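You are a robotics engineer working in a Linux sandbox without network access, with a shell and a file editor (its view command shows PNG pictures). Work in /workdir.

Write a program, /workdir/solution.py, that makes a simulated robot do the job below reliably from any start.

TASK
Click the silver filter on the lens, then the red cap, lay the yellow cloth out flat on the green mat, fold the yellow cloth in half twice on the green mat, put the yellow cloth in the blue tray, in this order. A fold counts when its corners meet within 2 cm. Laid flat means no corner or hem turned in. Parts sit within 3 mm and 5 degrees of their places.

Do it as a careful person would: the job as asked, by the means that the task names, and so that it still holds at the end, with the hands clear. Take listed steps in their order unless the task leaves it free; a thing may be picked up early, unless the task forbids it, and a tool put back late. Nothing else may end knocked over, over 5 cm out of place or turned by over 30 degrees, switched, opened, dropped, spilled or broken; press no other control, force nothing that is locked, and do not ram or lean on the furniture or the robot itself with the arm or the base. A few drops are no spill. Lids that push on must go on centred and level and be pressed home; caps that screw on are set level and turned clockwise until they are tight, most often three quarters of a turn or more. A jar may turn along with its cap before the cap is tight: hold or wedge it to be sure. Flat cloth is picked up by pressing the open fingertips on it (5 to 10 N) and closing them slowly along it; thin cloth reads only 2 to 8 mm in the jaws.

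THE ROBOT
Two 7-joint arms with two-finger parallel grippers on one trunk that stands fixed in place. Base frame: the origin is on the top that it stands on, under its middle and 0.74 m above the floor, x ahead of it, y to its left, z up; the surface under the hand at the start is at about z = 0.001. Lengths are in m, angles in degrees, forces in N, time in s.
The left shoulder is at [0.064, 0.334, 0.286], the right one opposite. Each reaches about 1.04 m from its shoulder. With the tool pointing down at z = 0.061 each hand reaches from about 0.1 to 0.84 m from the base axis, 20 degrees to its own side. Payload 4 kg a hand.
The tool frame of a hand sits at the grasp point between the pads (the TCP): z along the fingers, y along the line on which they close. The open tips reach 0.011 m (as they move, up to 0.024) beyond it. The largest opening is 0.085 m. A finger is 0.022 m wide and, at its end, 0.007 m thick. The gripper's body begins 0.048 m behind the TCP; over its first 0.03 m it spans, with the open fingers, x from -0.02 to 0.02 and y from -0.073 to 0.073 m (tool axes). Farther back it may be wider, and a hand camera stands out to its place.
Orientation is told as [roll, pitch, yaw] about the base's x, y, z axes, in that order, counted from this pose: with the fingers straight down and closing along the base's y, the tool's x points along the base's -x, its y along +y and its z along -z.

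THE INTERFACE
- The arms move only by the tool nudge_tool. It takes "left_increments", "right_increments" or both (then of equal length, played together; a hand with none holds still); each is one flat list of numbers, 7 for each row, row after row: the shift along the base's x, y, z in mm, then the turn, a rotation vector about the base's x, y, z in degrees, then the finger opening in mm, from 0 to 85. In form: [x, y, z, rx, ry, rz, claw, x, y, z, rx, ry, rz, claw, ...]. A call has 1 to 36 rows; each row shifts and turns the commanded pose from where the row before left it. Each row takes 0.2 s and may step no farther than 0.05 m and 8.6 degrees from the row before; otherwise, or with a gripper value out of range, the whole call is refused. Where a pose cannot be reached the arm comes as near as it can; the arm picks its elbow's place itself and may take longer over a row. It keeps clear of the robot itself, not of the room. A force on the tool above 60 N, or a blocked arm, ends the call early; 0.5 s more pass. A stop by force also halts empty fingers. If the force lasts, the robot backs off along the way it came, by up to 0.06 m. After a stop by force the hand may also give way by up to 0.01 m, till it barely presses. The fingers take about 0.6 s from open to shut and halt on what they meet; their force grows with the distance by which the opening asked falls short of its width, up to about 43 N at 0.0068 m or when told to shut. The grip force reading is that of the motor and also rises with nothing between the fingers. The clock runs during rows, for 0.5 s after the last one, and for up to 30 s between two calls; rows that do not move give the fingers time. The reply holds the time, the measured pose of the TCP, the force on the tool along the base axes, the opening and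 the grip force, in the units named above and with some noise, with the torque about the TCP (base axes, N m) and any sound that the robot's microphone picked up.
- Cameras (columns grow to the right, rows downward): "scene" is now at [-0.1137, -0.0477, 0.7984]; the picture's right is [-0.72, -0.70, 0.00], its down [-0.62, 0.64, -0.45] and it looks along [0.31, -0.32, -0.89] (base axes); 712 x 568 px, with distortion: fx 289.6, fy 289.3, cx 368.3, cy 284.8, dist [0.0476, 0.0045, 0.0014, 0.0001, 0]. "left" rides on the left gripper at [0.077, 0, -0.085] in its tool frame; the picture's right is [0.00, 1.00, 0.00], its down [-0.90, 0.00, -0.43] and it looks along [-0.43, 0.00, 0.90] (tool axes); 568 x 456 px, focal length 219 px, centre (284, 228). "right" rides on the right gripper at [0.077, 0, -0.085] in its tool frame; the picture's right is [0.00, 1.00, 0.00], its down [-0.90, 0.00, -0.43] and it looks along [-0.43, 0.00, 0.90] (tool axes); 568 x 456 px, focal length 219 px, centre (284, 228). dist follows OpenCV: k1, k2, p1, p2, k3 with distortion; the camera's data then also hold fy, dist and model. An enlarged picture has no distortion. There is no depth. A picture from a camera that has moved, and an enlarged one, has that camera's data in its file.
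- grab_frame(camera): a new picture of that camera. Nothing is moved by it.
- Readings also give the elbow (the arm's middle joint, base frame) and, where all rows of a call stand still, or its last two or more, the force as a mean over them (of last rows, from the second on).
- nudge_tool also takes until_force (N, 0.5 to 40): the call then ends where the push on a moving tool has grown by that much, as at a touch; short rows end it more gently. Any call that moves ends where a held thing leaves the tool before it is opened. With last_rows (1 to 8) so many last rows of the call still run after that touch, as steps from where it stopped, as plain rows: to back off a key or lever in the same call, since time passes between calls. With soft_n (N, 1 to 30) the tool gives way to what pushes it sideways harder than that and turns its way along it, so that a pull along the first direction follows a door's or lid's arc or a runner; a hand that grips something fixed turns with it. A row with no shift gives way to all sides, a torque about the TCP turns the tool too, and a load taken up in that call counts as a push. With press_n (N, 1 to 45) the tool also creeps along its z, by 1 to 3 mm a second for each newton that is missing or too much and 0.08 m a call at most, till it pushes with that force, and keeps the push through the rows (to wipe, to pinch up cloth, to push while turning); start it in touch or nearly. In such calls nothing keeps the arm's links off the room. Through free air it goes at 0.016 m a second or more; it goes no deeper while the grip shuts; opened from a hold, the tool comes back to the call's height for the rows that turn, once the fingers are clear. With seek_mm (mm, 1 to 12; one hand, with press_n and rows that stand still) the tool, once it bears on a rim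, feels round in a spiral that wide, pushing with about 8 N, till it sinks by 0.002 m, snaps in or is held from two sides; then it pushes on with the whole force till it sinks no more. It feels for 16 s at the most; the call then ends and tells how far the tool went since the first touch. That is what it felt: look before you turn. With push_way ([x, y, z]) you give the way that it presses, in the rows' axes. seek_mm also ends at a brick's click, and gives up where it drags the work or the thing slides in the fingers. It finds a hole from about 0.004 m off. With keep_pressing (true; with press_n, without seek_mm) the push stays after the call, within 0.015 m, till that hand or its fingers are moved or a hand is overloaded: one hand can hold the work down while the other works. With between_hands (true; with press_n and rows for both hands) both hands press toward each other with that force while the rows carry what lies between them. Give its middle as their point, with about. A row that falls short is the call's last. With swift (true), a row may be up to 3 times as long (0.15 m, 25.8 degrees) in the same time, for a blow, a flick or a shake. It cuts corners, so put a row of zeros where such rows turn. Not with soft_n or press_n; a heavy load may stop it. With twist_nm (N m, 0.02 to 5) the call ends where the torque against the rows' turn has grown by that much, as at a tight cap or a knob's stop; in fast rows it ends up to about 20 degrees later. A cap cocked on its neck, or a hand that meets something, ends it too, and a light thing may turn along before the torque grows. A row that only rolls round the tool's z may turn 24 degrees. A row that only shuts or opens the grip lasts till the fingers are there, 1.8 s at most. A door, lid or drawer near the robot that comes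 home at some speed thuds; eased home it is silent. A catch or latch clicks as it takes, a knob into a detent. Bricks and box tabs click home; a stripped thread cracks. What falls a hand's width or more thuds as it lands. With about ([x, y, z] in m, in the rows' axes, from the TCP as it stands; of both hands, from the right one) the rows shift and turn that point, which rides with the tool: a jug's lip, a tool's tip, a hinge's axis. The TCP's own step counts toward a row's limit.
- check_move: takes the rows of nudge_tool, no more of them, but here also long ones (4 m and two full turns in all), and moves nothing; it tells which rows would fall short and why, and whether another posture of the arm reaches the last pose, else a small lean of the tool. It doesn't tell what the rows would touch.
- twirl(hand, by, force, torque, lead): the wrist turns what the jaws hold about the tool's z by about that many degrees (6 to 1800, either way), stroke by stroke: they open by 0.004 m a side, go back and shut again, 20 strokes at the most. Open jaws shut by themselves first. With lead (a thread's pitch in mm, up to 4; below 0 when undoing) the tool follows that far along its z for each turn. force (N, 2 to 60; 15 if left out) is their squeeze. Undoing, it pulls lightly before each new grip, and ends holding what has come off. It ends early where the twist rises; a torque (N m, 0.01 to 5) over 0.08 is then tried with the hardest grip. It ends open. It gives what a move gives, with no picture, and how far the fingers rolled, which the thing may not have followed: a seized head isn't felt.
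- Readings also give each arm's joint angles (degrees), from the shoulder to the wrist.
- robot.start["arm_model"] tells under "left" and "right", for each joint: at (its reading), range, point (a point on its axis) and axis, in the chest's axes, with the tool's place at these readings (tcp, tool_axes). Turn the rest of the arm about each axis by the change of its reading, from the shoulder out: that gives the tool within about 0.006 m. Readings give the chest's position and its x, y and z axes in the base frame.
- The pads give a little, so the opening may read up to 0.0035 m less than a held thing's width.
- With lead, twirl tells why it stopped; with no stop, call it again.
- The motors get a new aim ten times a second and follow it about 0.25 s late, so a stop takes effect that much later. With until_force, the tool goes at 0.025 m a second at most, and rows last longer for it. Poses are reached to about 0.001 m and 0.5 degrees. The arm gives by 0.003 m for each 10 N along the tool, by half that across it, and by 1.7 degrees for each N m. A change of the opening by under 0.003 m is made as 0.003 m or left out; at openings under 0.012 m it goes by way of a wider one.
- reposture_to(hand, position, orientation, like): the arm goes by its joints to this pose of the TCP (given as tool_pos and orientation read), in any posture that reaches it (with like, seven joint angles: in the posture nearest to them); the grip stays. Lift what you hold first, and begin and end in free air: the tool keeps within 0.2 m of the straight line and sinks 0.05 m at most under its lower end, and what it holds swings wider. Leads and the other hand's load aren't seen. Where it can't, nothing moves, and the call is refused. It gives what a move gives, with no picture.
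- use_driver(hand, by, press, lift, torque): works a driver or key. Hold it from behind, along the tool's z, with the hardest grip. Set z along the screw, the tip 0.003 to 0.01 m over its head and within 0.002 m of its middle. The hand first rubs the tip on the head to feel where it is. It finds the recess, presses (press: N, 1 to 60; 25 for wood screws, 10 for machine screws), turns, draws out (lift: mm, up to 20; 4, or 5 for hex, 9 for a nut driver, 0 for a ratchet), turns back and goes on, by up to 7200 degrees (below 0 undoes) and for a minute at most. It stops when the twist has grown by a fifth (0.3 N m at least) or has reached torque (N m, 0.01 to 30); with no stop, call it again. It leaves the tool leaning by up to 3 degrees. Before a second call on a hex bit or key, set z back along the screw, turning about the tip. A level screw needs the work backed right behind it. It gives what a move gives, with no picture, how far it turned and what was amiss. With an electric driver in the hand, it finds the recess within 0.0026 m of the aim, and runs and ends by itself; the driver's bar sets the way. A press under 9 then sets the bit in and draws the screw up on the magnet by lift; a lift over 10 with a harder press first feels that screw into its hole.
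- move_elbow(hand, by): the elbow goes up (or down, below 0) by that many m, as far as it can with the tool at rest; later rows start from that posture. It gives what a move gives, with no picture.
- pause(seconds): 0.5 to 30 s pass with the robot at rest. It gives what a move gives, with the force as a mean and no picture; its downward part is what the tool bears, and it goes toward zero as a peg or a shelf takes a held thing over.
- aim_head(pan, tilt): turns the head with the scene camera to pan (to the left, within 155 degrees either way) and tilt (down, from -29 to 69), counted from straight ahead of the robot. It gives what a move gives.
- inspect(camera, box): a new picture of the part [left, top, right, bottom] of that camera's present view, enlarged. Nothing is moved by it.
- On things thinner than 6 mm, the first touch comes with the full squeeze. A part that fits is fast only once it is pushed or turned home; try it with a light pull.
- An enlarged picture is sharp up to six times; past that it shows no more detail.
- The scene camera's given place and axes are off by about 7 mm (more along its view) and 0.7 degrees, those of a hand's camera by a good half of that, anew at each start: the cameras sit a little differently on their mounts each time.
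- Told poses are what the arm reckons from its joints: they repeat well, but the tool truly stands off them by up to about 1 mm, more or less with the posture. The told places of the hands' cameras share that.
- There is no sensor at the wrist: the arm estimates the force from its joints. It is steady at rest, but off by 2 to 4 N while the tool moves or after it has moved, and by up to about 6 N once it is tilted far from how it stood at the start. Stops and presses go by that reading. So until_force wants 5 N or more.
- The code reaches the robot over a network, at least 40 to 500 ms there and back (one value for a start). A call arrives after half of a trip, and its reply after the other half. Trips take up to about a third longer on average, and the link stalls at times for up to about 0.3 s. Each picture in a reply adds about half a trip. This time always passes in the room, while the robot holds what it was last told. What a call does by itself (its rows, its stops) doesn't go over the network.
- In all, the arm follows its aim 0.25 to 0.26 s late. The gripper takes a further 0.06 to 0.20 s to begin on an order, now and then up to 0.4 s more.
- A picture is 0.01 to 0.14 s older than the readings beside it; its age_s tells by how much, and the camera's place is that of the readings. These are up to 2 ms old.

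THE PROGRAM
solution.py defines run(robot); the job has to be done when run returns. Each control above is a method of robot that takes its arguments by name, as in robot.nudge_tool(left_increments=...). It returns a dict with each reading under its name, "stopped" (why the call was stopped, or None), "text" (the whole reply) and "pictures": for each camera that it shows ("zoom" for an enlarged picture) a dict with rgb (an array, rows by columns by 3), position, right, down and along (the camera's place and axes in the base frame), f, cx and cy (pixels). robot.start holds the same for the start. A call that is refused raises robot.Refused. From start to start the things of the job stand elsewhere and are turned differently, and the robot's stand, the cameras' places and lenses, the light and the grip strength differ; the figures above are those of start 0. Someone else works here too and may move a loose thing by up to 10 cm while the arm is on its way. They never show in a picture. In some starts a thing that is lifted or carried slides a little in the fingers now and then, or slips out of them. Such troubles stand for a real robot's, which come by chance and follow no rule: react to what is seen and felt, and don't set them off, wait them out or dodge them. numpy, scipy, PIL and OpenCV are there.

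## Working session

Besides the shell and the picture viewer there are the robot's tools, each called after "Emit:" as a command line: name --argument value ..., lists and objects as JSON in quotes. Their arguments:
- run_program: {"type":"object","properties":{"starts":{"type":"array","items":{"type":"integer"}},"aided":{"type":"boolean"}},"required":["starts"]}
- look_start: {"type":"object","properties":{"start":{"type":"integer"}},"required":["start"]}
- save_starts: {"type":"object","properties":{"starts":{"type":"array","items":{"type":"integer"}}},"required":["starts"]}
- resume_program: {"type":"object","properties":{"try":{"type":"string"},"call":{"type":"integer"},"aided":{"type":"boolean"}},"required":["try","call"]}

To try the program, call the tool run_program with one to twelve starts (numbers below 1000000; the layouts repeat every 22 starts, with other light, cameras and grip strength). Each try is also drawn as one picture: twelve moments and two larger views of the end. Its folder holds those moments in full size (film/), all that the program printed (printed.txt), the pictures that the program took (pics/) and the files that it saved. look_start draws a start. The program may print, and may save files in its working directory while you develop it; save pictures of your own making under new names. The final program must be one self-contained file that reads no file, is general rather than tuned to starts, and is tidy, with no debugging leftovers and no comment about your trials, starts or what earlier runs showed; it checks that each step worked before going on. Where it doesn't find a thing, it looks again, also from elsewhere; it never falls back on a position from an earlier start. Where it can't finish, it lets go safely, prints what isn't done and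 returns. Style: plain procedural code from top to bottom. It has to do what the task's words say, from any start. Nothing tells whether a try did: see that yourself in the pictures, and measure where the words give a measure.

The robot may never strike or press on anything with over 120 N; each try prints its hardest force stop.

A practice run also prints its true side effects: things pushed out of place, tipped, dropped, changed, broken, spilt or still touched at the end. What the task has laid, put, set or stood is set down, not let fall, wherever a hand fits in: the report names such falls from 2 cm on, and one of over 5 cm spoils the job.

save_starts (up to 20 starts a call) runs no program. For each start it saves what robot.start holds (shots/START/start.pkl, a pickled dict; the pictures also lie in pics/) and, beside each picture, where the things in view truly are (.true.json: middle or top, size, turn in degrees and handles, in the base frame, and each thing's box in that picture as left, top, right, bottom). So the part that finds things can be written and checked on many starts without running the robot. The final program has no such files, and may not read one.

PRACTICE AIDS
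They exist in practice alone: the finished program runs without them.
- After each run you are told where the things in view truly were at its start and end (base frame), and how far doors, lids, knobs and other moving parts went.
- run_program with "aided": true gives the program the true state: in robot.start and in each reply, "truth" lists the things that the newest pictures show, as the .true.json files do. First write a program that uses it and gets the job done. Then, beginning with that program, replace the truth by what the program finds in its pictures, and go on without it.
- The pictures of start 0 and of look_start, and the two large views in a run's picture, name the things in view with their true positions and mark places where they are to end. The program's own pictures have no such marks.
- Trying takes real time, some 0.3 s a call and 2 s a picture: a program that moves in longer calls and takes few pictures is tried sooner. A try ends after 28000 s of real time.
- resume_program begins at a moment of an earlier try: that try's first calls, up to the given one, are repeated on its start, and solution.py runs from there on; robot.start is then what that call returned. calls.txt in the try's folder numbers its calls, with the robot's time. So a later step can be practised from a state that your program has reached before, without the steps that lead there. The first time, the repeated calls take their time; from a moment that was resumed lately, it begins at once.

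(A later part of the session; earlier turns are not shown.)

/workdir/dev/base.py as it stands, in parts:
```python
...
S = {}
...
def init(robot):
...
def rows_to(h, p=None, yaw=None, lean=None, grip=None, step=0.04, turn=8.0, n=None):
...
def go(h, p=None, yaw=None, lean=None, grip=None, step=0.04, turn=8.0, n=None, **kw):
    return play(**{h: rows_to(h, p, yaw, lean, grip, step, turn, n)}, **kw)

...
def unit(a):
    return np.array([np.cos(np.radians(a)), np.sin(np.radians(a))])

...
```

View /workdir/my/m.png

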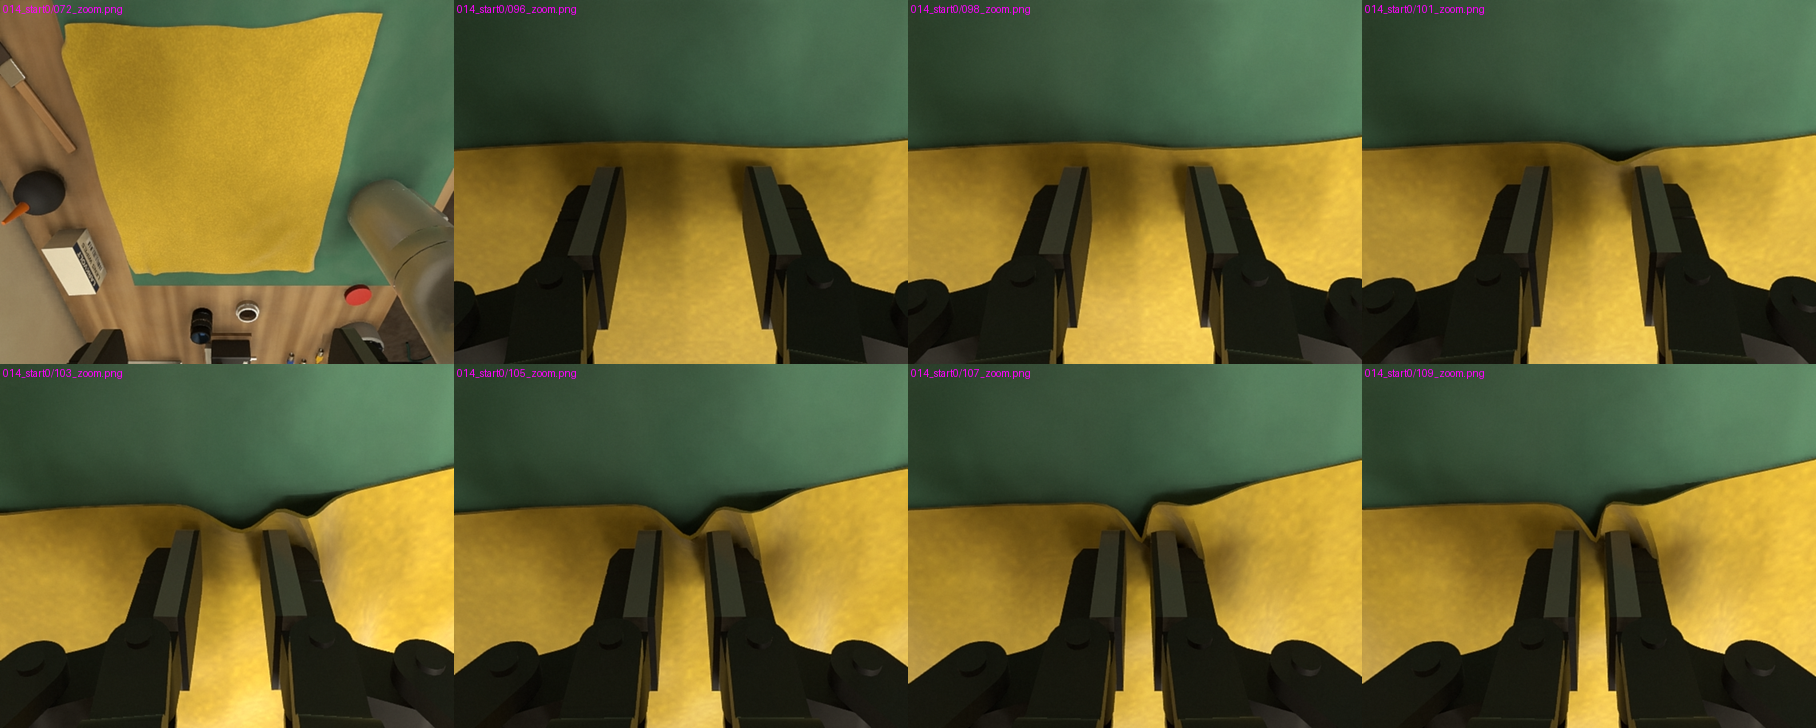

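```bash
cd /workdir && ls && ls runs | tail -20 && cat dev/base.py
```

```text
dev
my
pics
runs
shots
solution.py
start0
003_start21
004_start0
005_start0
006_start0
007_start0
008_start0
009_start0
010_start0
011_start0
012_start0
013_start0
014_start0
import numpy as np, cv2, time, pickle
from scipy.spatial.transform import Rotation as Rot
np.set_printoptions(precision=4, suppress=True, linewidth=160)

DOWN = np.diag([-1.0, 1.0, -1.0])
BASE = {'left': np.array([0.06, 0.33]), 'right': np.array([0.06, -0.33])}
S = {}

def rot(yaw, lean=(0, 0)):
    """lean: horizontal vector (deg), the way the fingers point"""
    return (Rot.from_rotvec([lean[1], -lean[0], 0], degrees=True) * Rot.from_euler('z', yaw, degrees=True)).as_matrix() @ DOWN

def state(h):
    r = S['r']
    p = np.array(r[h + '_tool_pos'])
    R = Rot.from_euler('xyz', r[h + '_orientation'], degrees=True).as_matrix() @ DOWN
    z = R[:, 2]
    a = np.degrees(np.arccos(np.clip(-z[2], -1, 1)))
    lean = z[:2] / max(np.linalg.norm(z[:2]), 1e-9) * a
    Y = rot(0, lean).T @ R
    yaw = np.degrees(np.arctan2(Y[0, 1], Y[1, 1]))
    w = p - 0.31 * z
    az = np.degrees(np.arctan2(w[1] - BASE[h][1], w[0] - BASE[h][0]))
    j7 = r[h + '_joint angles'][6]
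    guess = az + 180 + (j7 if h == 'right' else -j7)
    yaw += 360 * np.round((guess - yaw) / 360)
    return p, yaw, lean

def note(r):
    if 'left_tool_pos' in r:
        S['r'] = r
        S['cmd'] = {h: state(h) for h in BASE}
    return r

def init(robot):
    S['robot'] = robot
    if 'left_tool_pos' in robot.start:
        note(robot.start)
    else:
        note(robot.pause(seconds=0.5))
    S['grip'] = {h: min(85.0, 1000 * S['r'][h + '_gripper_width']) for h in BASE}
    for h in BASE:
        if S['r'][h + '_grip_force'] > 10: S['grip'][h] = 0.0

def rows_to(h, p=None, yaw=None, lean=None, grip=None, step=0.04, turn=8.0, n=None):
    p0, y0, l0 = S['cmd'][h]
    p = p0 if p is None else np.array(p, float)
    yaw = y0 if yaw is None else yaw
    lean = l0 if lean is None else np.array(lean, float)
    g = S['grip'][h] if grip is None else grip
    if n is None:
        n = max(1, int(np.ceil(np.linalg.norm(p - p0) / step)), int(np.ceil(np.hypot(yaw - y0, 1.2 * np.linalg.norm(lean - l0)) / turn)))
    rows = []
    R = rot(y0, l0)
    for i in range(1, n + 1):
        R1 = rot(y0 + (yaw - y0) * i / n, l0 + (lean - l0) * i / n)
        rows.append(list((p - p0) * 1000 / n) + list(Rot.from_matrix(R1 @ R.T).as_rotvec(degrees=True)) + [g])
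        R = R1
    S['cmd'][h] = (p, yaw, lean)
    S['grip'][h] = g
    return rows

def play(left=None, right=None, **kw):
    n = max(len(left or []), len(right or []))
    r = None
    for i in range(0, n, 36):
        a = {}
        for h, rows in (('left', left), ('right', right)):
            if rows:
                rows = rows + [[0] * 6 + [rows[-1][6]]] * (n - len(rows))
                a[h + '_increments'] = [float(v) for row in rows[i:i + 36] for v in row]
        r = note(S['robot'].nudge_tool(**a, **kw))
        extra = [l for l in r['text'].split('\n') if not l.startswith(('time', 'left_', 'right_', 'chest', 'head', 'left joints', 'right joints'))]
        if extra and 'as much as was asked' not in extra[0]: print('   !', r['time'], extra)
        if r['stopped']:
            break
    return r

def go(h, p=None, yaw=None, lean=None, grip=None, step=0.04, turn=8.0, n=None, **kw):
    return play(**{h: rows_to(h, p, yaw, lean, grip, step, turn, n)}, **kw)

def say(h, tag=''):
    r = S['r']
    p, yaw, lean = state(h)
    print(tag, 't', r['time'], h, p, 'yaw %.1f' % yaw, lean.round(1), 'F', r[h + '_force'], 'w', r[h + '_gripper_width'], r[h + '_grip_force'], 'q', r[h + '_joint angles'])

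def truth(r, name='yellow cloth'):
    for t in r.get('truth', []):
        if t['name'] == name:
            return t

def snap(cam, target=None, mag=1.0):
    robot = S['robot']
    if target is None:
        r = robot.grab_frame(camera=cam)
    else:
        if cam == 'scene':
            P = S.get('scene') or robot.grab_frame(camera='scene')['pictures']['scene']
            S['scene'] = P
            d = np.array(target) - P['position']
            W, H = 712, 568
            u = P['cx'] + P['f'] * (d @ P['right']) / (d @ P['along'])
            v = P['cy'] + P['f'] * (d @ P['down']) / (d @ P['along'])
        else:
            p, yaw, lean = state(cam)
            R = rot(yaw, lean)
            d = R.T @ (np.array(target) - p) - [0.077, 0, -0.085]
            W, H = 568, 456
            z = d @ [-0.43, 0, 0.90]
            u = 284 + 219 * d[1] / z
            v = 228 + 219 * (d @ [-0.9, 0, -0.43]) / z
        w, hh = W / mag, H / mag
        u = np.clip(u - w / 2, 0, W - w); v = np.clip(v - hh / 2, 0, H - hh)
        r = robot.inspect(camera=cam, box=[int(u), int(v), int(u + w), int(v + hh)])
    t = truth(r)
    if t: print('   cloth', t['own_corners'], t['lies_open'], 'top', t['top_z'])
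    S['T'] = t or S.get('T')
    return r

def touch(h, force=6.0, depth=0.04):
    p = S['cmd'][h][0]
    return go(h, p - [0, 0, depth], step=0.004, until_force=force)

def pinch(h, press=7.0, n=8):
    g0 = S['grip'][h]
    rows = [[0] * 6 + [g0]] * 2 + [[0] * 6 + [g0 * (1 - (i + 1) / n)] for i in range(n)] + [[0] * 6 + [0]] * 2
    S['grip'][h] = 0.0
    return play(**{h: rows}, press_n=press, push_way=[0, 0, -1])

def unit(a):
    return np.array([np.cos(np.radians(a)), np.sin(np.radians(a))])

def autolean(h, p, lo=0.275, hi=0.70):
    d = np.array(p[:2]) - BASE[h]
    r = np.linalg.norm(d)
    for a in sorted(range(-50, 61), key=abs):
        w = np.hypot(r - 0.31 * np.sin(np.radians(a)), p[2] + 0.31 * np.cos(np.radians(a)) - 0.286)
        if lo <= w <= hi and r - 0.31 * np.sin(np.radians(a)) > 0.2:
            return a * d / r
    return 60 * d / r

def path(h, pts, yaw=None, step=0.03):
    rows = []
    y0 = S['cmd'][h][1]
    for i, p in enumerate(pts):
        y = y0 if yaw is None else y0 + (yaw - y0) * (i + 1) / len(pts)
        rows += rows_to(h, p, y, autolean(h, p), n=1)
    return rows

def line(a, b, n):
    return [np.array(a) + (np.array(b) - np.array(a)) * (i + 1) / n for i in range(n)]

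def unpinch(h, to=30, press=4.0, n=4):
    rows = [[0] * 6 + [0]] * 2 + [[0] * 6 + [to * (i + 1) / n] for i in range(n)] + [[0] * 6 + [to]]
    S['grip'][h] = to
    return play(**{h: rows}, press_n=press, push_way=[0, 0, -1])

def overview(h='right', c=(0.3, -0.4)):
    p = np.array([c[0] - 0.1, c[1], 0.36])
    go(h, S['cmd'][h][0] * [1, 1, 0] + [0, 0, max(0.12, S['cmd'][h][0][2])])
    go(h, p, 180 if h == 'right' else 180, [-10, 0], grip=85)
    return snap(h, [c[0], c[1], 0], 1.3)

TIP = 0.024
def wrist_dist(h, tip, yaw, lean):
    w = np.array(tip) - 0.334 * rot(yaw, lean)[:, 2]
    return np.linalg.norm(w - [*BASE[h], 0.286]), np.linalg.norm(w[:2] - BASE[h])

def planelean(h, tip, yaw, lo=0.27, hi=0.71):
    for a in sorted(range(-45, 46), key=abs):
        d, r = wrist_dist(h, tip, yaw, a * unit(yaw))
        if lo <= d <= hi and r > 0.2:
            return a * unit(yaw)
    print('no lean', h, tip, yaw)
    return autolean(h, tip)

def tcp(tip, yaw, lean):
    return np.array(tip) - TIP * rot(yaw, lean)[:, 2]

def tip_of(h):
    p, yaw, lean = S['cmd'][h]
    return p + TIP * rot(yaw, lean)[:, 2]

def trows(h, tip, yaw=None, lean=None, **kw):
    yaw = S['cmd'][h][1] if yaw is None else yaw
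    lean = S['cmd'][h][2] if lean is None else np.array(lean, float)
    return rows_to(h, tcp(tip, yaw, lean), yaw, lean, **kw)

def tgo(h, tip, yaw=None, lean=None, **kw):
    return play(**{h: trows(h, tip, yaw, lean, **kw)})

def tpath(h, pts, yaw=None, lean=None):
    rows = []
    _, y0, l0 = S['cmd'][h]
    yaw = y0 if yaw is None else yaw
    lean = autolean(h, pts[-1]) if lean is None else np.array(lean)
    for i, p in enumerate(pts):
        f = (i + 1) / len(pts)
        rows += trows(h, p, y0 + (yaw - y0) * f, l0 + (lean - l0) * f, n=1)
    return rows

def grab(items, op=34, press=9.0, n=5, pics=True):
    rows = {}
    for h, (xy, yaw) in items.items():
        lean = planelean(h, [*xy, 0.003], yaw)
        t = tip_of(h)
        rows[h] = (trows(h, [t[0], t[1], 0.09]) if t[2] < 0.08 else []) + trows(h, [*xy, 0.09], yaw, lean, grip=op)
    play(**rows)
    play(**{h: trows(h, [*xy, 0.02]) for h, (xy, yaw) in items.items()})
    for h in items:
        for k in range(3):
            touch(h); pinch(h, press, n=n); say(h, 'pinch')
            if S['r'][h + '_gripper_width'] > 0.001: break
            unpinch(h, op); go(h, S['cmd'][h][0] + [0, 0, 0.012])
        if pics: snap(h, S['cmd'][h][0], 2.5)

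def release(hs, op=34, pics=True, press=4.0):
    for h in hs:
        touch(h); unpinch(h, op, press); say(h, 'unpinch')
        go(h, S['cmd'][h][0] + [0, 0, 0.08])
        if pics: snap(h, S['cmd'][h][0] * [1, 1, 0], 2.5)

def pinch3(h, inward=None, press=9.0, n=4):
    g0 = S['grip'][h]
    v = np.zeros(2) if inward is None else unit(inward)
    gs = [g0 - (g0 - 12) * (i + 1) / n for i in range(n)] + [0]
    rows = [[0] * 6 + [g0]] * 2
    last = g0
    for g in gs:
        rows.append([*(v * (last - g) / 2), 0, 0, 0, 0, g]); last = g
    rows += [[0] * 7]
    S['grip'][h] = 0.0
    return play(**{h: rows}, press_n=press, push_way=[0, 0, -1])

def unpinch3(h, inward=None, to=34, press=4.0, n=4):
    v = np.zeros(2) if inward is None else unit(inward)
    gs = [12] + [12 + (to - 12) * (i + 1) / n for i in range(n)]
    rows = [[0] * 7] * 2
    last = 0
    for g in gs:
        rows.append([*(v * (last - g) / 2), 0, 0, 0, 0, g]); last = g
    rows += [[0] * 6 + [to]]
    S['grip'][h] = to
    return play(**{h: rows}, press_n=press, push_way=[0, 0, -1])

def grab(items, op=34, press=9.0, pics=True):
    rows = {}
    for h, (xy, yaw, inward) in items.items():
        lean = planelean(h, [*xy, 0.003], yaw)
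        t = tip_of(h)
        rows[h] = (trows(h, [t[0], t[1], 0.09]) if t[2] < 0.08 else []) + trows(h, [*xy, 0.09], yaw, lean, grip=op)
    play(**rows)
    play(**{h: trows(h, [*v[0], 0.016]) for h, v in items.items()})
    for h, (xy, yaw, inward) in items.items():
        for k in range(3):
            touch(h); pinch3(h, inward, press); say(h, 'pinch'); print('   M', S['r'][h + '_moment'])
            if pics: snap(h, S['cmd'][h][0], 2.5)
            if S['r'][h + '_gripper_width'] > 0.001: break
            unpinch3(h, inward, op); go(h, S['cmd'][h][0] + [0, 0, 0.012])
        else:
            raise SystemExit

def release(items, op=34, pics=True, press=4.0):
    for h, inward in items.items():
        touch(h); unpinch3(h, inward, op, press); say(h, 'unpinch')
        go(h, S['cmd'][h][0] + [0, 0, 0.08])
        if pics: snap(h, S['cmd'][h][0] * [1, 1, 0], 2.5)

def overview(h='right', c=(0.3, -0.4)):
    p = np.array([c[0], c[1] + 0.04, 0.36])
    go(h, S['cmd'][h][0] * [1, 1, 0] + [0, 0, max(0.12, S['cmd'][h][0][2])])
    go(h, p, 90, [0, -20], grip=85)
    return snap(h, [c[0], c[1], 0], 1.6)
```

```bash
cd /workdir && cat dev/e4.py; echo ------; cat dev/e5.py; echo ------; cat dev/e7.py; echo -----; cat dev/e8.py; cat dev/show.sh; cat dev/mont.py
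```

```text
def run(robot):
    init(robot)
    T = truth(robot.start)
    C = np.array(T['own_corners'])
    grab({'right': (C[0, :2] + 0.045 * unit(-12), 105), 'left': (C[3, :2] + 0.03 * unit(-140), 130)})
    pr, pl = tip_of('right'), tip_of('left')
    d = np.linalg.norm(pr - pl) + 0.02; print('d', d)
    y = -0.37
    ar, al = np.array([0.30, y - d / 2, 0.2]), np.array([0.30, y + d / 2, 0.2])
    play(right=tpath('right', line(pr, ar, 12), 105 + 57), left=tpath('left', line(pl, al, 12), 130 + 74))
    br, bl = np.array([0.45, y - d / 2, 0.37]), np.array([0.45, y + d / 2, 0.37])
    play(right=tpath('right', line(ar, br, 10)), left=tpath('left', line(al, bl, 10)))
    say('left'); say('right')
    snap('scene', [0.45, y, 0.2], 2.5)
    cr, cl = np.array([0.16, y - d / 2, 0.02]), np.array([0.16, y + d / 2, 0.02])
    play(right=tpath('right', line(br, cr, 24), None, planelean('right', cr, 162)), left=tpath('left', line(bl, cl, 24)))
    say('left'); say('right')
    snap('scene', [0.3, y, 0.0], 2.5)
    release(['right', 'left'])
    go('left', [0.3, 0, 0.25])
    overview()
------
def run(robot):
    init(robot)
    C = np.array(truth(robot.grab_frame(camera='right'))['own_corners'])
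    grab({'right': (C[1, :2] + 0.042 * unit(137), 137 + 90, 137), 'left': (C[2, :2] + 0.042 * unit(-135), -135 + 270, -135)})
    pr, pl = tip_of('right'), tip_of('left')
    d = np.linalg.norm(pr - pl) - 0.002; print('d', d)
    y = -0.37
    ar, al = np.array([0.30, y - d / 2, 0.3]), np.array([0.30, y + d / 2, 0.3])
    play(right=tpath('right', line(pr, ar, 14), 225, [0, 10]), left=tpath('left', line(pl, al, 14), 135, [0, -10]))
    br, bl = np.array([0.135, y - d / 2, 0.34]), np.array([0.135, y + d / 2, 0.34])
    play(right=tpath('right', line(ar, br, 10), None, [0, 20]), left=tpath('left', line(al, bl, 10), None, [0, -20]))
    say('left'); say('right')
    snap('scene', [0.2, y, 0.2], 1.7)
    cr, cl = np.array([0.44, y - d / 2, 0.015]), np.array([0.44, y + d / 2, 0.015])
    mr, ml = np.array([0.15, y - d / 2, 0.31]), np.array([0.15, y + d / 2, 0.31])
    play(right=tpath('right', line(br, mr, 3) + line(mr, cr, 24), None, [0, 0]), left=tpath('left', line(bl, ml, 3) + line(ml, cl, 24), None, [0, 0]))
    say('left'); say('right')
    snap('scene', [0.3, y, 0.0], 2.5)
    release({'right': 135, 'left': -135})
    go('left', [0.3, 0, 0.25])
    overview(c=(0.3, -0.37))
------
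def run(robot):
    init(robot)
    C = np.array(truth(robot.grab_frame(camera='right'))['own_corners'])[:, :2]
    ml, mr = (C[2] + C[3]) / 2, (C[0] + C[1]) / 2
    u = (ml - mr) / np.linalg.norm(ml - mr)
    a = np.degrees(np.arctan2(u[1], u[0]))
    grab({'right': (mr + 0.016 * u, a, None), 'left': (ml - 0.016 * u, a, None)})
    pr, pl = tip_of('right'), tip_of('left')
    up = np.array([0, 0, 0.17])
    play(right=tpath('right', line(pr, pr + up, 14), None, [0, 0]), left=tpath('left', line(pl, pl + up, 14), None, [0, 0]))
    say('left'); say('right')
    snap('scene', [0.3, -0.37, 0.1], 2.5)
    snap('left')
    e = np.array([-0.05, 0, 0.0])
    f = np.array([0.13, 0, 0.012])
    play(right=tpath('right', line(pr + up, pr + up + e, 4) + line(pr + up + e, pr + f, 16), None, [0, 0]), left=tpath('left', line(pl + up, pl + up + e, 4) + line(pl + up + e, pl + f, 16), None, [0, 0]))
    snap('scene', [0.3, -0.37, 0.0], 2.5)
    play(right=rows_to('right', grip=20) * 3, left=rows_to('left', grip=20) * 3)
    play(right=trows('right', pr + f + [0, 0, 0.08], step=0.02), left=trows('left', pl + f + [0, 0, 0.08], step=0.02))
    snap('right', pr + f, 2); snap('left', pl + f, 2)
    go('left', [0.3, 0, 0.25])
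    overview(c=(0.33, -0.37))
-----
def run(robot):
    init(robot)
    C = np.array(truth(robot.grab_frame(camera='right'))['own_corners'])[:, :2]
    ml, mr = (C[2] + C[3]) / 2, (C[0] + C[1]) / 2
    u = (ml - mr) / np.linalg.norm(ml - mr)
    a = np.degrees(np.arctan2(u[1], u[0]))
    h = 'right'
    xy = mr + 0.016 * u
    tgo(h, [*xy, 0.08], a, [0, 0], grip=34); tgo(h, [*xy, 0.012])
    for i in range(9):
        go(h, S['cmd'][h][0] - [0, 0, 0.0015]); r = note(robot.pause(seconds=0.5)); print('down', r[h + '_tool_pos'], r[h + '_orientation'], r[h + '_force'], r[h + '_moment'])
        if r[h + '_force'][2] > 7: break
    for g in (34, 29, 24, 19, 14, 0, 0):
        r = note(robot.nudge_tool(right_increments=[0] * 6 + [g]))
        print('close', g, r['time'], r[h + '_gripper_width'], r[h + '_grip_force'], r[h + '_tool_pos'], r[h + '_orientation'], r[h + '_force'], r[h + '_moment'])
        snap(h, S['cmd'][h][0] * [1, 1, 0], 2.5)
#!/bin/bash
# show.sh cols scale [glob]
R=$(ls -d /workdir/runs/* | tail -1); G=${3:-*zoom.png}
python3 /workdir/dev/mont.py /workdir/my/m.png $1 $2 $R/pics/$G
echo $R
import sys
from PIL import Image, ImageDraw
import os
def mont(files, out, cols=3, scale=1.0):
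    ims=[Image.open(f).convert('RGB') for f in files]
    w=int(max(i.width for i in ims)*scale); h=int(max(i.height for i in ims)*scale)
    rows=(len(ims)+cols-1)//cols
    W=Image.new('RGB',(w*cols,h*rows))
    for k,(i,f) in enumerate(zip(ims,files)):
        i=i.resize((int(i.width*scale),int(i.height*scale)),Image.LANCZOS)
        ImageDraw.Draw(i).text((3,3),'/'.join(f.replace('/pics','').split('/')[-2:]),fill=(255,0,255))
        W.paste(i,((k%cols)*w,(k//cols)*h))
    W.save(out)
if __name__=='__main__':
    mont(sys.argv[4:],sys.argv[1],int(sys.argv[2]),float(sys.argv[3]))
```

```bash
cd /workdir && ls shots/0 shots/0/pics && python3 -c "
import json
t=json.load(open('shots/0/pics/000_scene.true.json'))
print(json.dumps(t,indent=0)[:5000])
"; cat start0/pics/000_scene.json; cat start0/pics/000_left.json
```

```text
shots/0:
pics
start.pkl

shots/0/pics:
000_left.json
000_left.png
000_left.true.json
000_right.json
000_right.png
000_right.true.json
000_scene.json
000_scene.png
000_scene.true.json
{
"time_s": 0.0,
"things": [
{
"name": "zoom lens",
"centre": [
0.356,
-0.072,
0.033
],
"size": [
0.046,
0.046,
0.066
],
"yaw": 12.0,
"tilt": 0,
"foot_top_z": [
0.0,
0.066
],
"box": [
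244,
284,
267,
307
]
},
{
"name": "silver filter",
"centre": [
0.258,
-0.094,
0.011
],
"size": [
0.05,
0.05,
0.022
],
"yaw": -125.0,
"tilt": 0,
"foot_top_z": [
0.0,
0.022
],
"box": [
275,
306,
294,
324
]
},
{
"name": "red cap",
"centre": [
0.036,
-0.14,
0.008
],
"size": [
0.05,
0.05,
0.014
],
"yaw": 4.0,
"tilt": 3,
"foot_top_z": [
0.0,
0.016
],
"box": [
340,
348,
359,
368
]
},
{
"name": "yellow cloth",
"centre": [
0.236,
-0.431,
0.012
],
"corners": [
[
0.076,
-0.447,
0.014
],
[
0.157,
-0.63,
0.003
],
[
0.38,
-0.371,
0.015
],
[
0.313,
-0.251,
0.016
]
],
"top_z": 0.03,
"own_corners": [
[
0.076,
-0.447,
0.014
],
[
0.157,
-0.63,
0.003
],
[
0.346,
-0.377,
0.003
],
[
0.374,
-0.277,
0.01
]
],
"lies_open": 0.43,
"box": [
307,
229,
429,
270
]
},
{
"name": "green mat",
"top": [
0.228,
-0.43,
0.002
],
"size": [
0.536,
0.516
],
"yaw": 90.0
},
{
"name": "lens tray",
"top": [
0.14,
-0.83,
0.004
],
"size": [
0.239,
0.239
],
"yaw": -93.0
},
{
"name": "dust blower",
"centre": [
0.568,
-0.37,
0.063
],
"size": [
0.056,
0.056,
0.125
],
"yaw": 90.0,
"tilt": 0,
"foot_top_z": [
0.0,
0.125
],
"box": [
280,
179,
298,
210
]
},
{
"name": "white stock carton",
"centre": [
0.558,
-0.6,
0.038
],
"size": [
0.055,
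0.055,
0.075
],
"yaw": -84.0,
"tilt": 0,
"foot_top_z": [
0.0,
0.075
],
"box": [
328,
151,
350,
183
]
},
{
"name": "dusting brush",
"centre": [
0.548,
-0.481,
0.004
],
"size": [
0.142,
0.026,
0.008
],
"yaw": -65.0,
"tilt": 0,
"foot_top_z": [
0.0,
0.008
],
"box": [
308,
178,
329,
207
]
},
{
"name": "white stock carton",
"centre": [
0.57,
-0.678,
0.038
],
"size": [
0.055,
0.055,
0.075
],
"yaw": -93.0,
"tilt": 0,
"foot_top_z": [
0.0,
0.075
],
"box": [
342,
139,
357,
170
]
},
{
"name": "white stock carton",
"centre": [
0.563,
-0.24,
0.03
],
"size": [
0.1,
0.05,
0.06
],
"yaw": -86.0,
"tilt": 0,
"foot_top_z": [
0.0,
0.06
],
"box": [
239,
205,
278,
242
]
},
{
"name": "white stock carton",
"centre": [
0.558,
-0.756,
0.038
],
"size": [
0.055,
0.055,
0.075
],
"yaw": -88.0,
"tilt": 0,
"foot_top_z": [
0.0,
0.075
]
}
]
}
{"position": [-0.1137, -0.0477, 0.7984], "right": [-0.7174, -0.6967, 0.0], "down": [-0.6223, 0.6407, -0.4498], "along": [0.3134, -0.3226, -0.8931], "f": 289.6, "cx": 368.3, "cy": 284.8, "fy": 289.3, "dist": [0.0476, 0.0045, 0.0014, 0.0001, 0], "model": "radial", "age_s": 0.032}{"position": [0.3805, -0.0439, 0.4577], "right": [-0.0013, 1.0, -0.0005], "down": [0.9021, 0.0014, 0.4315], "along": [0.4315, 0.0002, -0.9021], "f": 218.8, "cx": 284.0, "cy": 228.0, "age_s": 0.043}
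```

View /workdir/start0/pics/000_scene.png

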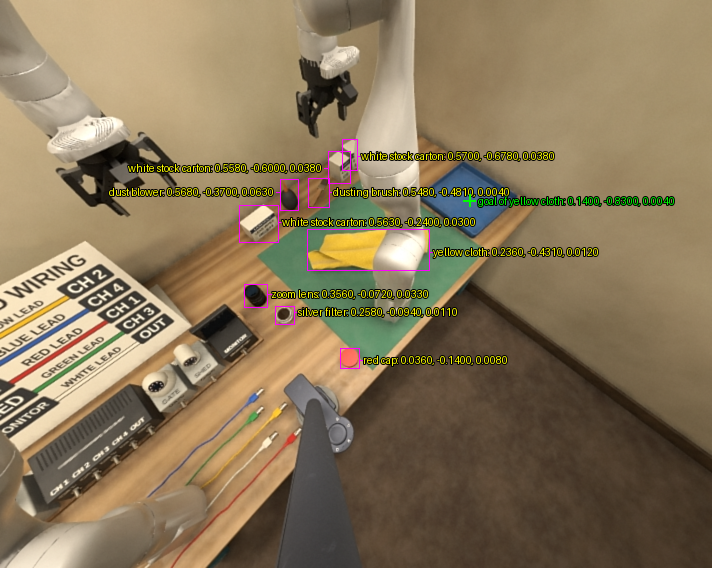

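```bash
cd /workdir && cat > dev/lay.py <<'E'
import json,glob,numpy as np
def things(s):
    D={}
    for c in ('scene','left','right'):
        for t in json.load(open(f'/workdir/shots/{s}/pics/000_{c}.true.json'))['things']:
            D.setdefault(t['name'],t)
    return D
if __name__=='__main__':
  for s in range(22):
    D=things(s)
    o=''
    for n in ('zoom lens','silver filter','red cap'):
        t=D.get(n); o+=' %s(%.3f,%.3f t%d)'%(n.split()[1][:3],*t['centre'][:2],t['tilt']) if t else ' -'
    m=D['green mat']['top']; tr=D['lens tray']
    c=np.array(D['yellow cloth']['own_corners'])[:,:2]
    print(s,o,'mat',m[:2],'tray',tr['top'][:2],tr['yaw'],'c',c.round(2).tolist())
E
python3 dev/lay.py; cat dev/kin.py
```

```text
0  len(0.356,-0.072 t0) fil(0.258,-0.094 t0) cap(0.036,-0.140 t3) mat [0.228, -0.43] tray [0.14, -0.83] -93.0 c [[0.08, -0.45], [0.16, -0.63], [0.35, -0.38], [0.37, -0.28]]
1  len(0.279,-0.128 t0) fil(0.104,-0.129 t0) cap(0.191,-0.051 t0) mat [0.228, -0.43] tray [0.116, -0.829] -92.0 c [[0.04, -0.46], [0.14, -0.63], [0.29, -0.35], [0.31, -0.25]]
2  len(0.224,-0.127 t0) fil(0.352,-0.070 t0) cap(0.133,-0.030 t0) mat [0.228, -0.43] tray [0.195, -0.834] -86.0 c [[0.06, -0.48], [0.18, -0.63], [0.3, -0.33], [0.3, -0.23]]
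3  len(0.227,-0.059 t0) fil(0.128,-0.099 t0) cap(0.020,-0.126 t0) mat [0.228, -0.43] tray [0.145, -0.835] -87.0 c [[0.1, -0.55], [0.24, -0.68], [0.32, -0.38], [0.31, -0.28]]
4  len(0.031,-0.120 t0) fil(0.328,-0.086 t0) cap(0.101,-0.037 t0) mat [0.228, -0.43] tray [0.108, -0.834] -89.0 c [[0.16, -0.56], [0.33, -0.66], [0.34, -0.34], [0.3, -0.25]]
5  len(0.299,-0.083 t0) fil(0.148,-0.071 t0) cap(0.052,-0.103 t0) mat [0.228, -0.43] tray [0.142, -0.843] -88.0 c [[0.14, -0.51], [0.32, -0.6], [0.3, -0.28], [0.26, -0.19]]
6  len(0.150,-0.025 t0) fil(0.165,-0.125 t0) cap(0.010,-0.111 t0) mat [0.228, -0.43] tray [0.104, -0.839] -91.0 c [[0.05, -0.47], [0.19, -0.61], [0.28, -0.31], [0.27, -0.21]]
7  len(0.348,-0.041 t0) fil(0.174,-0.042 t0) cap(0.083,-0.083 t0) mat [0.228, -0.38] tray [0.158, -0.793] -89.0 c [[0.12, -0.52], [0.3, -0.6], [0.27, -0.29], [0.23, -0.19]]
8  len(0.320,-0.108 t0) fil(0.175,-0.077 t0) cap(0.033,-0.103 t0) mat [0.228, -0.43] tray [0.244, -0.833] -88.0 c [[0.09, -0.48], [0.2, -0.64], [0.34, -0.36], [0.35, -0.25]]
9  len(0.220,-0.100 t0) fil(0.315,-0.089 t0) cap(0.056,-0.096 t0) mat [0.228, -0.43] tray [0.137, -0.838] -89.0 c [[0.06, -0.55], [0.21, -0.68], [0.28, -0.37], [0.26, -0.27]]
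10  len(0.255,-0.070 t0) fil(0.011,-0.098 t3) cap(0.167,0.002 t0) mat [0.228, -0.38] tray [0.137, -0.777] -89.0 c [[0.1, -0.44], [0.24, -0.57], [0.32, -0.27], [0.31, -0.16]]
11  len(0.290,-0.135 t0) fil(0.143,-0.120 t0) cap(0.167,0.017 t0) mat [0.228, -0.43] tray [0.16, -0.837] -90.0 c [[0.06, -0.53], [0.21, -0.66], [0.28, -0.36], [0.27, -0.25]]
12  len(0.211,-0.022 t0) fil(0.109,0.015 t0) cap(0.030,-0.094 t3) mat [0.228, -0.38] tray [0.116, -0.776] -92.0 c [[0.1, -0.43], [0.24, -0.58], [0.33, -0.28], [0.33, -0.18]]
13  len(0.218,-0.102 t0) fil(0.383,-0.082 t0) cap(0.118,-0.020 t0) mat [0.228, -0.43] tray [0.142, -0.832] -95.0 c [[0.11, -0.52], [0.27, -0.63], [0.31, -0.32], [0.28, -0.22]]
14  len(0.224,-0.127 t0) fil(0.390,-0.061 t0) cap(0.077,-0.094 t0) mat [0.228, -0.43] tray [0.168, -0.824] -90.0 c [[0.1, -0.51], [0.26, -0.64], [0.31, -0.33], [0.29, -0.22]]
15  len(0.247,-0.045 t3) fil(0.051,0.086 t0) cap(0.146,0.046 t0) mat [0.228, -0.33] tray [0.156, -0.736] -89.0 c [[0.11, -0.4], [0.23, -0.57], [0.37, -0.29], [0.38, -0.18]]
16  len(0.327,-0.115 t0) fil(0.238,-0.057 t0) cap(0.063,-0.083 t0) mat [0.228, -0.43] tray [0.14, -0.829] -87.0 c [[0.06, -0.53], [0.2, -0.67], [0.29, -0.37], [0.28, -0.27]]
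17  len(0.316,-0.112 t0) fil(0.220,-0.070 t0) cap(0.136,-0.069 t0) mat [0.228, -0.43] tray [0.256, -0.835] -85.0 c [[0.1, -0.44], [0.2, -0.62], [0.36, -0.35], [0.38, -0.25]]
18  len(0.270,0.001 t0) fil(0.131,0.046 t0) cap(0.123,-0.033 t0) mat [0.228, -0.33] tray [0.137, -0.74] -87.0 c [[0.16, -0.43], [0.35, -0.51], [0.32, -0.2], [0.27, -0.1]]
19  len(0.258,-0.101 t0) fil(0.188,-0.049 t0) cap(0.019,-0.102 t0) mat [0.228, -0.43] tray [0.148, -0.835] -90.0 c [[0.1, -0.49], [0.24, -0.63], [0.33, -0.33], [0.32, -0.22]]
20  len(0.355,-0.100 t0) fil(0.073,-0.121 t0) cap(0.182,-0.106 t0) mat [0.228, -0.43] tray [0.13, -0.835] -88.0 c [[0.1, -0.48], [0.19, -0.66], [0.37, -0.4], [0.4, -0.3]]
21  len(0.221,-0.414 t0) fil(0.351,-0.466 t0) cap(0.262,-0.517 t0) mat [0.172, -0.07] tray [0.306, 0.344] 88.0 c [[0.24, 0.06], [0.05, 0.13], [0.1, -0.18], [0.16, -0.27]]
import numpy as np, pickle
from scipy.spatial.transform import Rotation as Rot
st=pickle.load(open('/workdir/shots/0/start.pkl','rb'))
M=st['arm_model']; CH=np.array(st['chest position'])
DOWN=np.diag([-1.,1,-1])
def rot(rpy): return Rot.from_euler('xyz',rpy,degrees=True).as_matrix()@DOWN
def fk(h,q):
    m=M[h]; R=np.eye(3); t=np.zeros(3); P=[];A=[]
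    for i in range(7):
        a=np.array(m['axis'][i]);a/=np.linalg.norm(a);p=np.array(m['point'][i])
        P.append(R@p+t+CH);A.append(R@a)
        Ri=Rot.from_rotvec(a*np.radians(q[i]-m['at'][i])).as_matrix()
        t=t+R@(p-Ri@p);R=R@Ri
    return R@np.array(m['tcp'])+t+CH,R@np.array(m['tool_axes']).T,np.array(P),np.array(A)
if __name__=='__main__':
    np.set_printoptions(precision=3,suppress=True)
    for h in ('left','right'):
        for q in ([0,0,0,0,0,0,0],[0,30,0,90,0,60,0],[0,30,0,90,0,60,90],[0,30,0,90,0,60,-90],[30,30,0,90,0,60,90]):
            p,R,P,A=fk(h,q)
            print(h,q,p,Rot.from_matrix(R@DOWN).as_euler('xyz',degrees=True))
        print(fk(h,[0]*7)[2],fk(h,[0]*7)[3])
    print(fk('right',[24.9,10.0,49.8,107.6,0.7,83.9,-154.7])[0])
```

```bash
cd /workdir && ls runs/013_start0 runs/013_start0/film | head -40; ls runs/003_start21 runs/003_start21/pics | head -60
```

```text
runs/013_start0:
calls.txt
film
film.png
pics
printed.txt
solution.py

runs/013_start0/film:
00_54s.png
01_60s.png
02_66s.png
03_84s.png
04_89s.png
05_95s.png
06_103s.png
07_110s.png
08_123s.png
09_135s.png
10_144s.png
11_144s.png
runs/003_start21:
pics

runs/003_start21/pics:
000_left.json
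000_left.png
000_right.json
000_right.png
000_scene.json
000_scene.png
```

View /workdir/runs/013_start0/film.png

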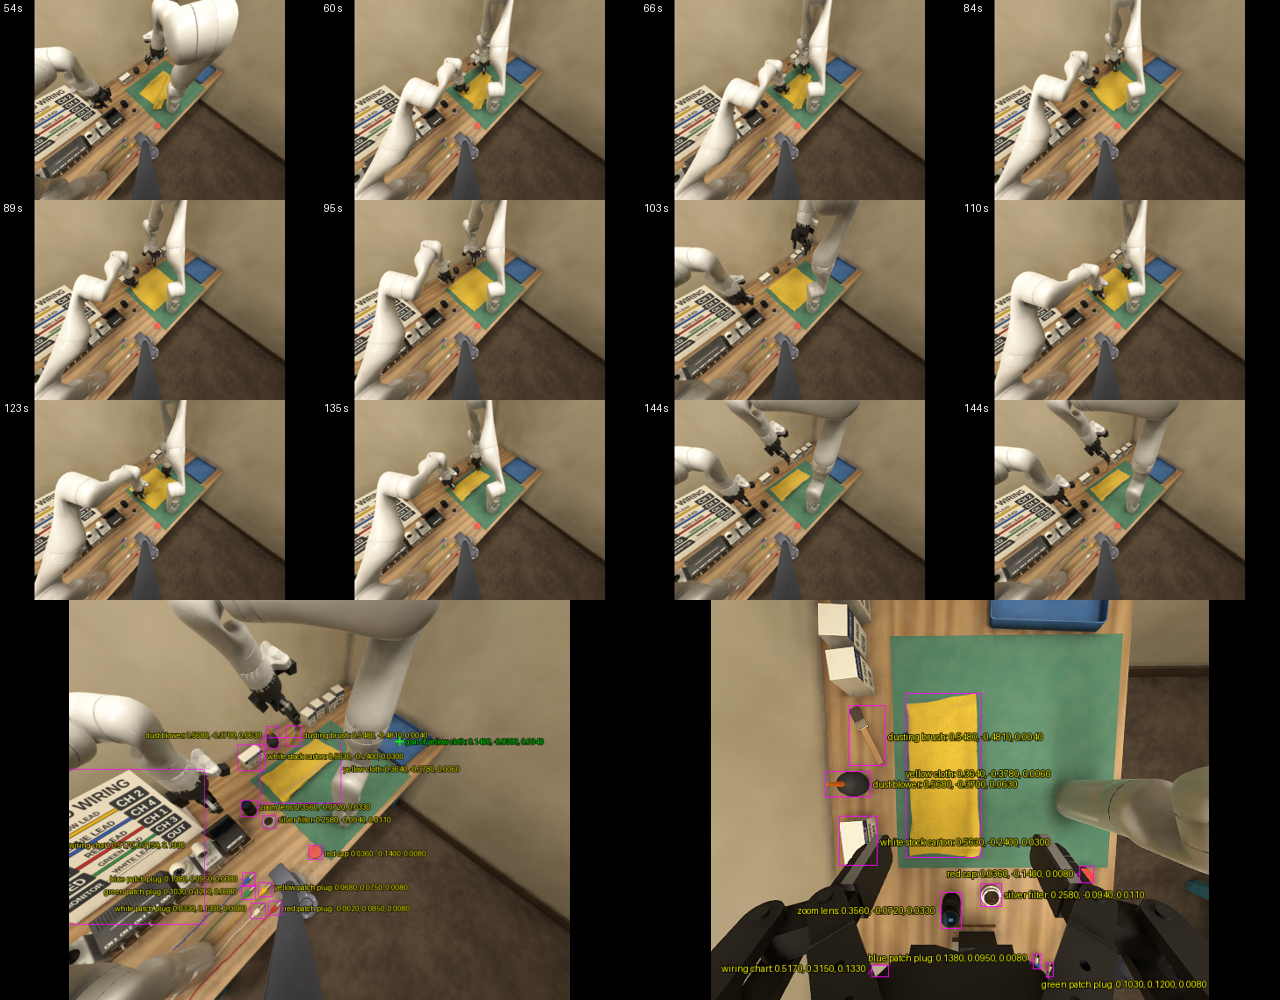

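```bash
cd /workdir && cat > dev/p1.py <<'E'
def check(h, poses):
    save = (dict(S['cmd']), dict(S['grip']))
    rows = []
    for p, yaw, lean in poses:
        rows += rows_to(h, p, yaw, lean, grip=70, step=1.0, turn=100)
    S['cmd'], S['grip'] = save
    return S['robot'].check_move(**{h + '_increments': [float(v) for r in rows for v in r]})['text']

def run(robot):
    init(robot)
    go('left', [0.35, 0.3, 0.3])
    first = 0
    for xy in [(0.036, -0.14), (0.01, -0.11), (0.063, -0.083), (0.03,-0.094), (0.011,-0.098)]:
        az = np.degrees(np.arctan2(xy[1] + 0.33, xy[0] - 0.06))
        for yaw in (135, 180, 225, 270, 315, 360, 405):
            out = ''
            for a in (-30, -20, -10, 0, 10, 20, 30):
                lean = a * unit(yaw)
                t = check('right', [([0.3, -0.2, 0.25], yaw, lean * 0), ([*xy, 0.15], yaw, lean), ([*xy, 0.023], yaw, lean)])
                ok = 'every row is in reach' in t
                out += ' %d:%s' % (a, 'OK' if ok else '--')
                if not ok and first < 14 and a in (0, 20): first += 1; print(t)
            print(xy, yaw, out)
E
cat dev/base.py dev/p1.py > solution.py
```

```text
(no output)
```

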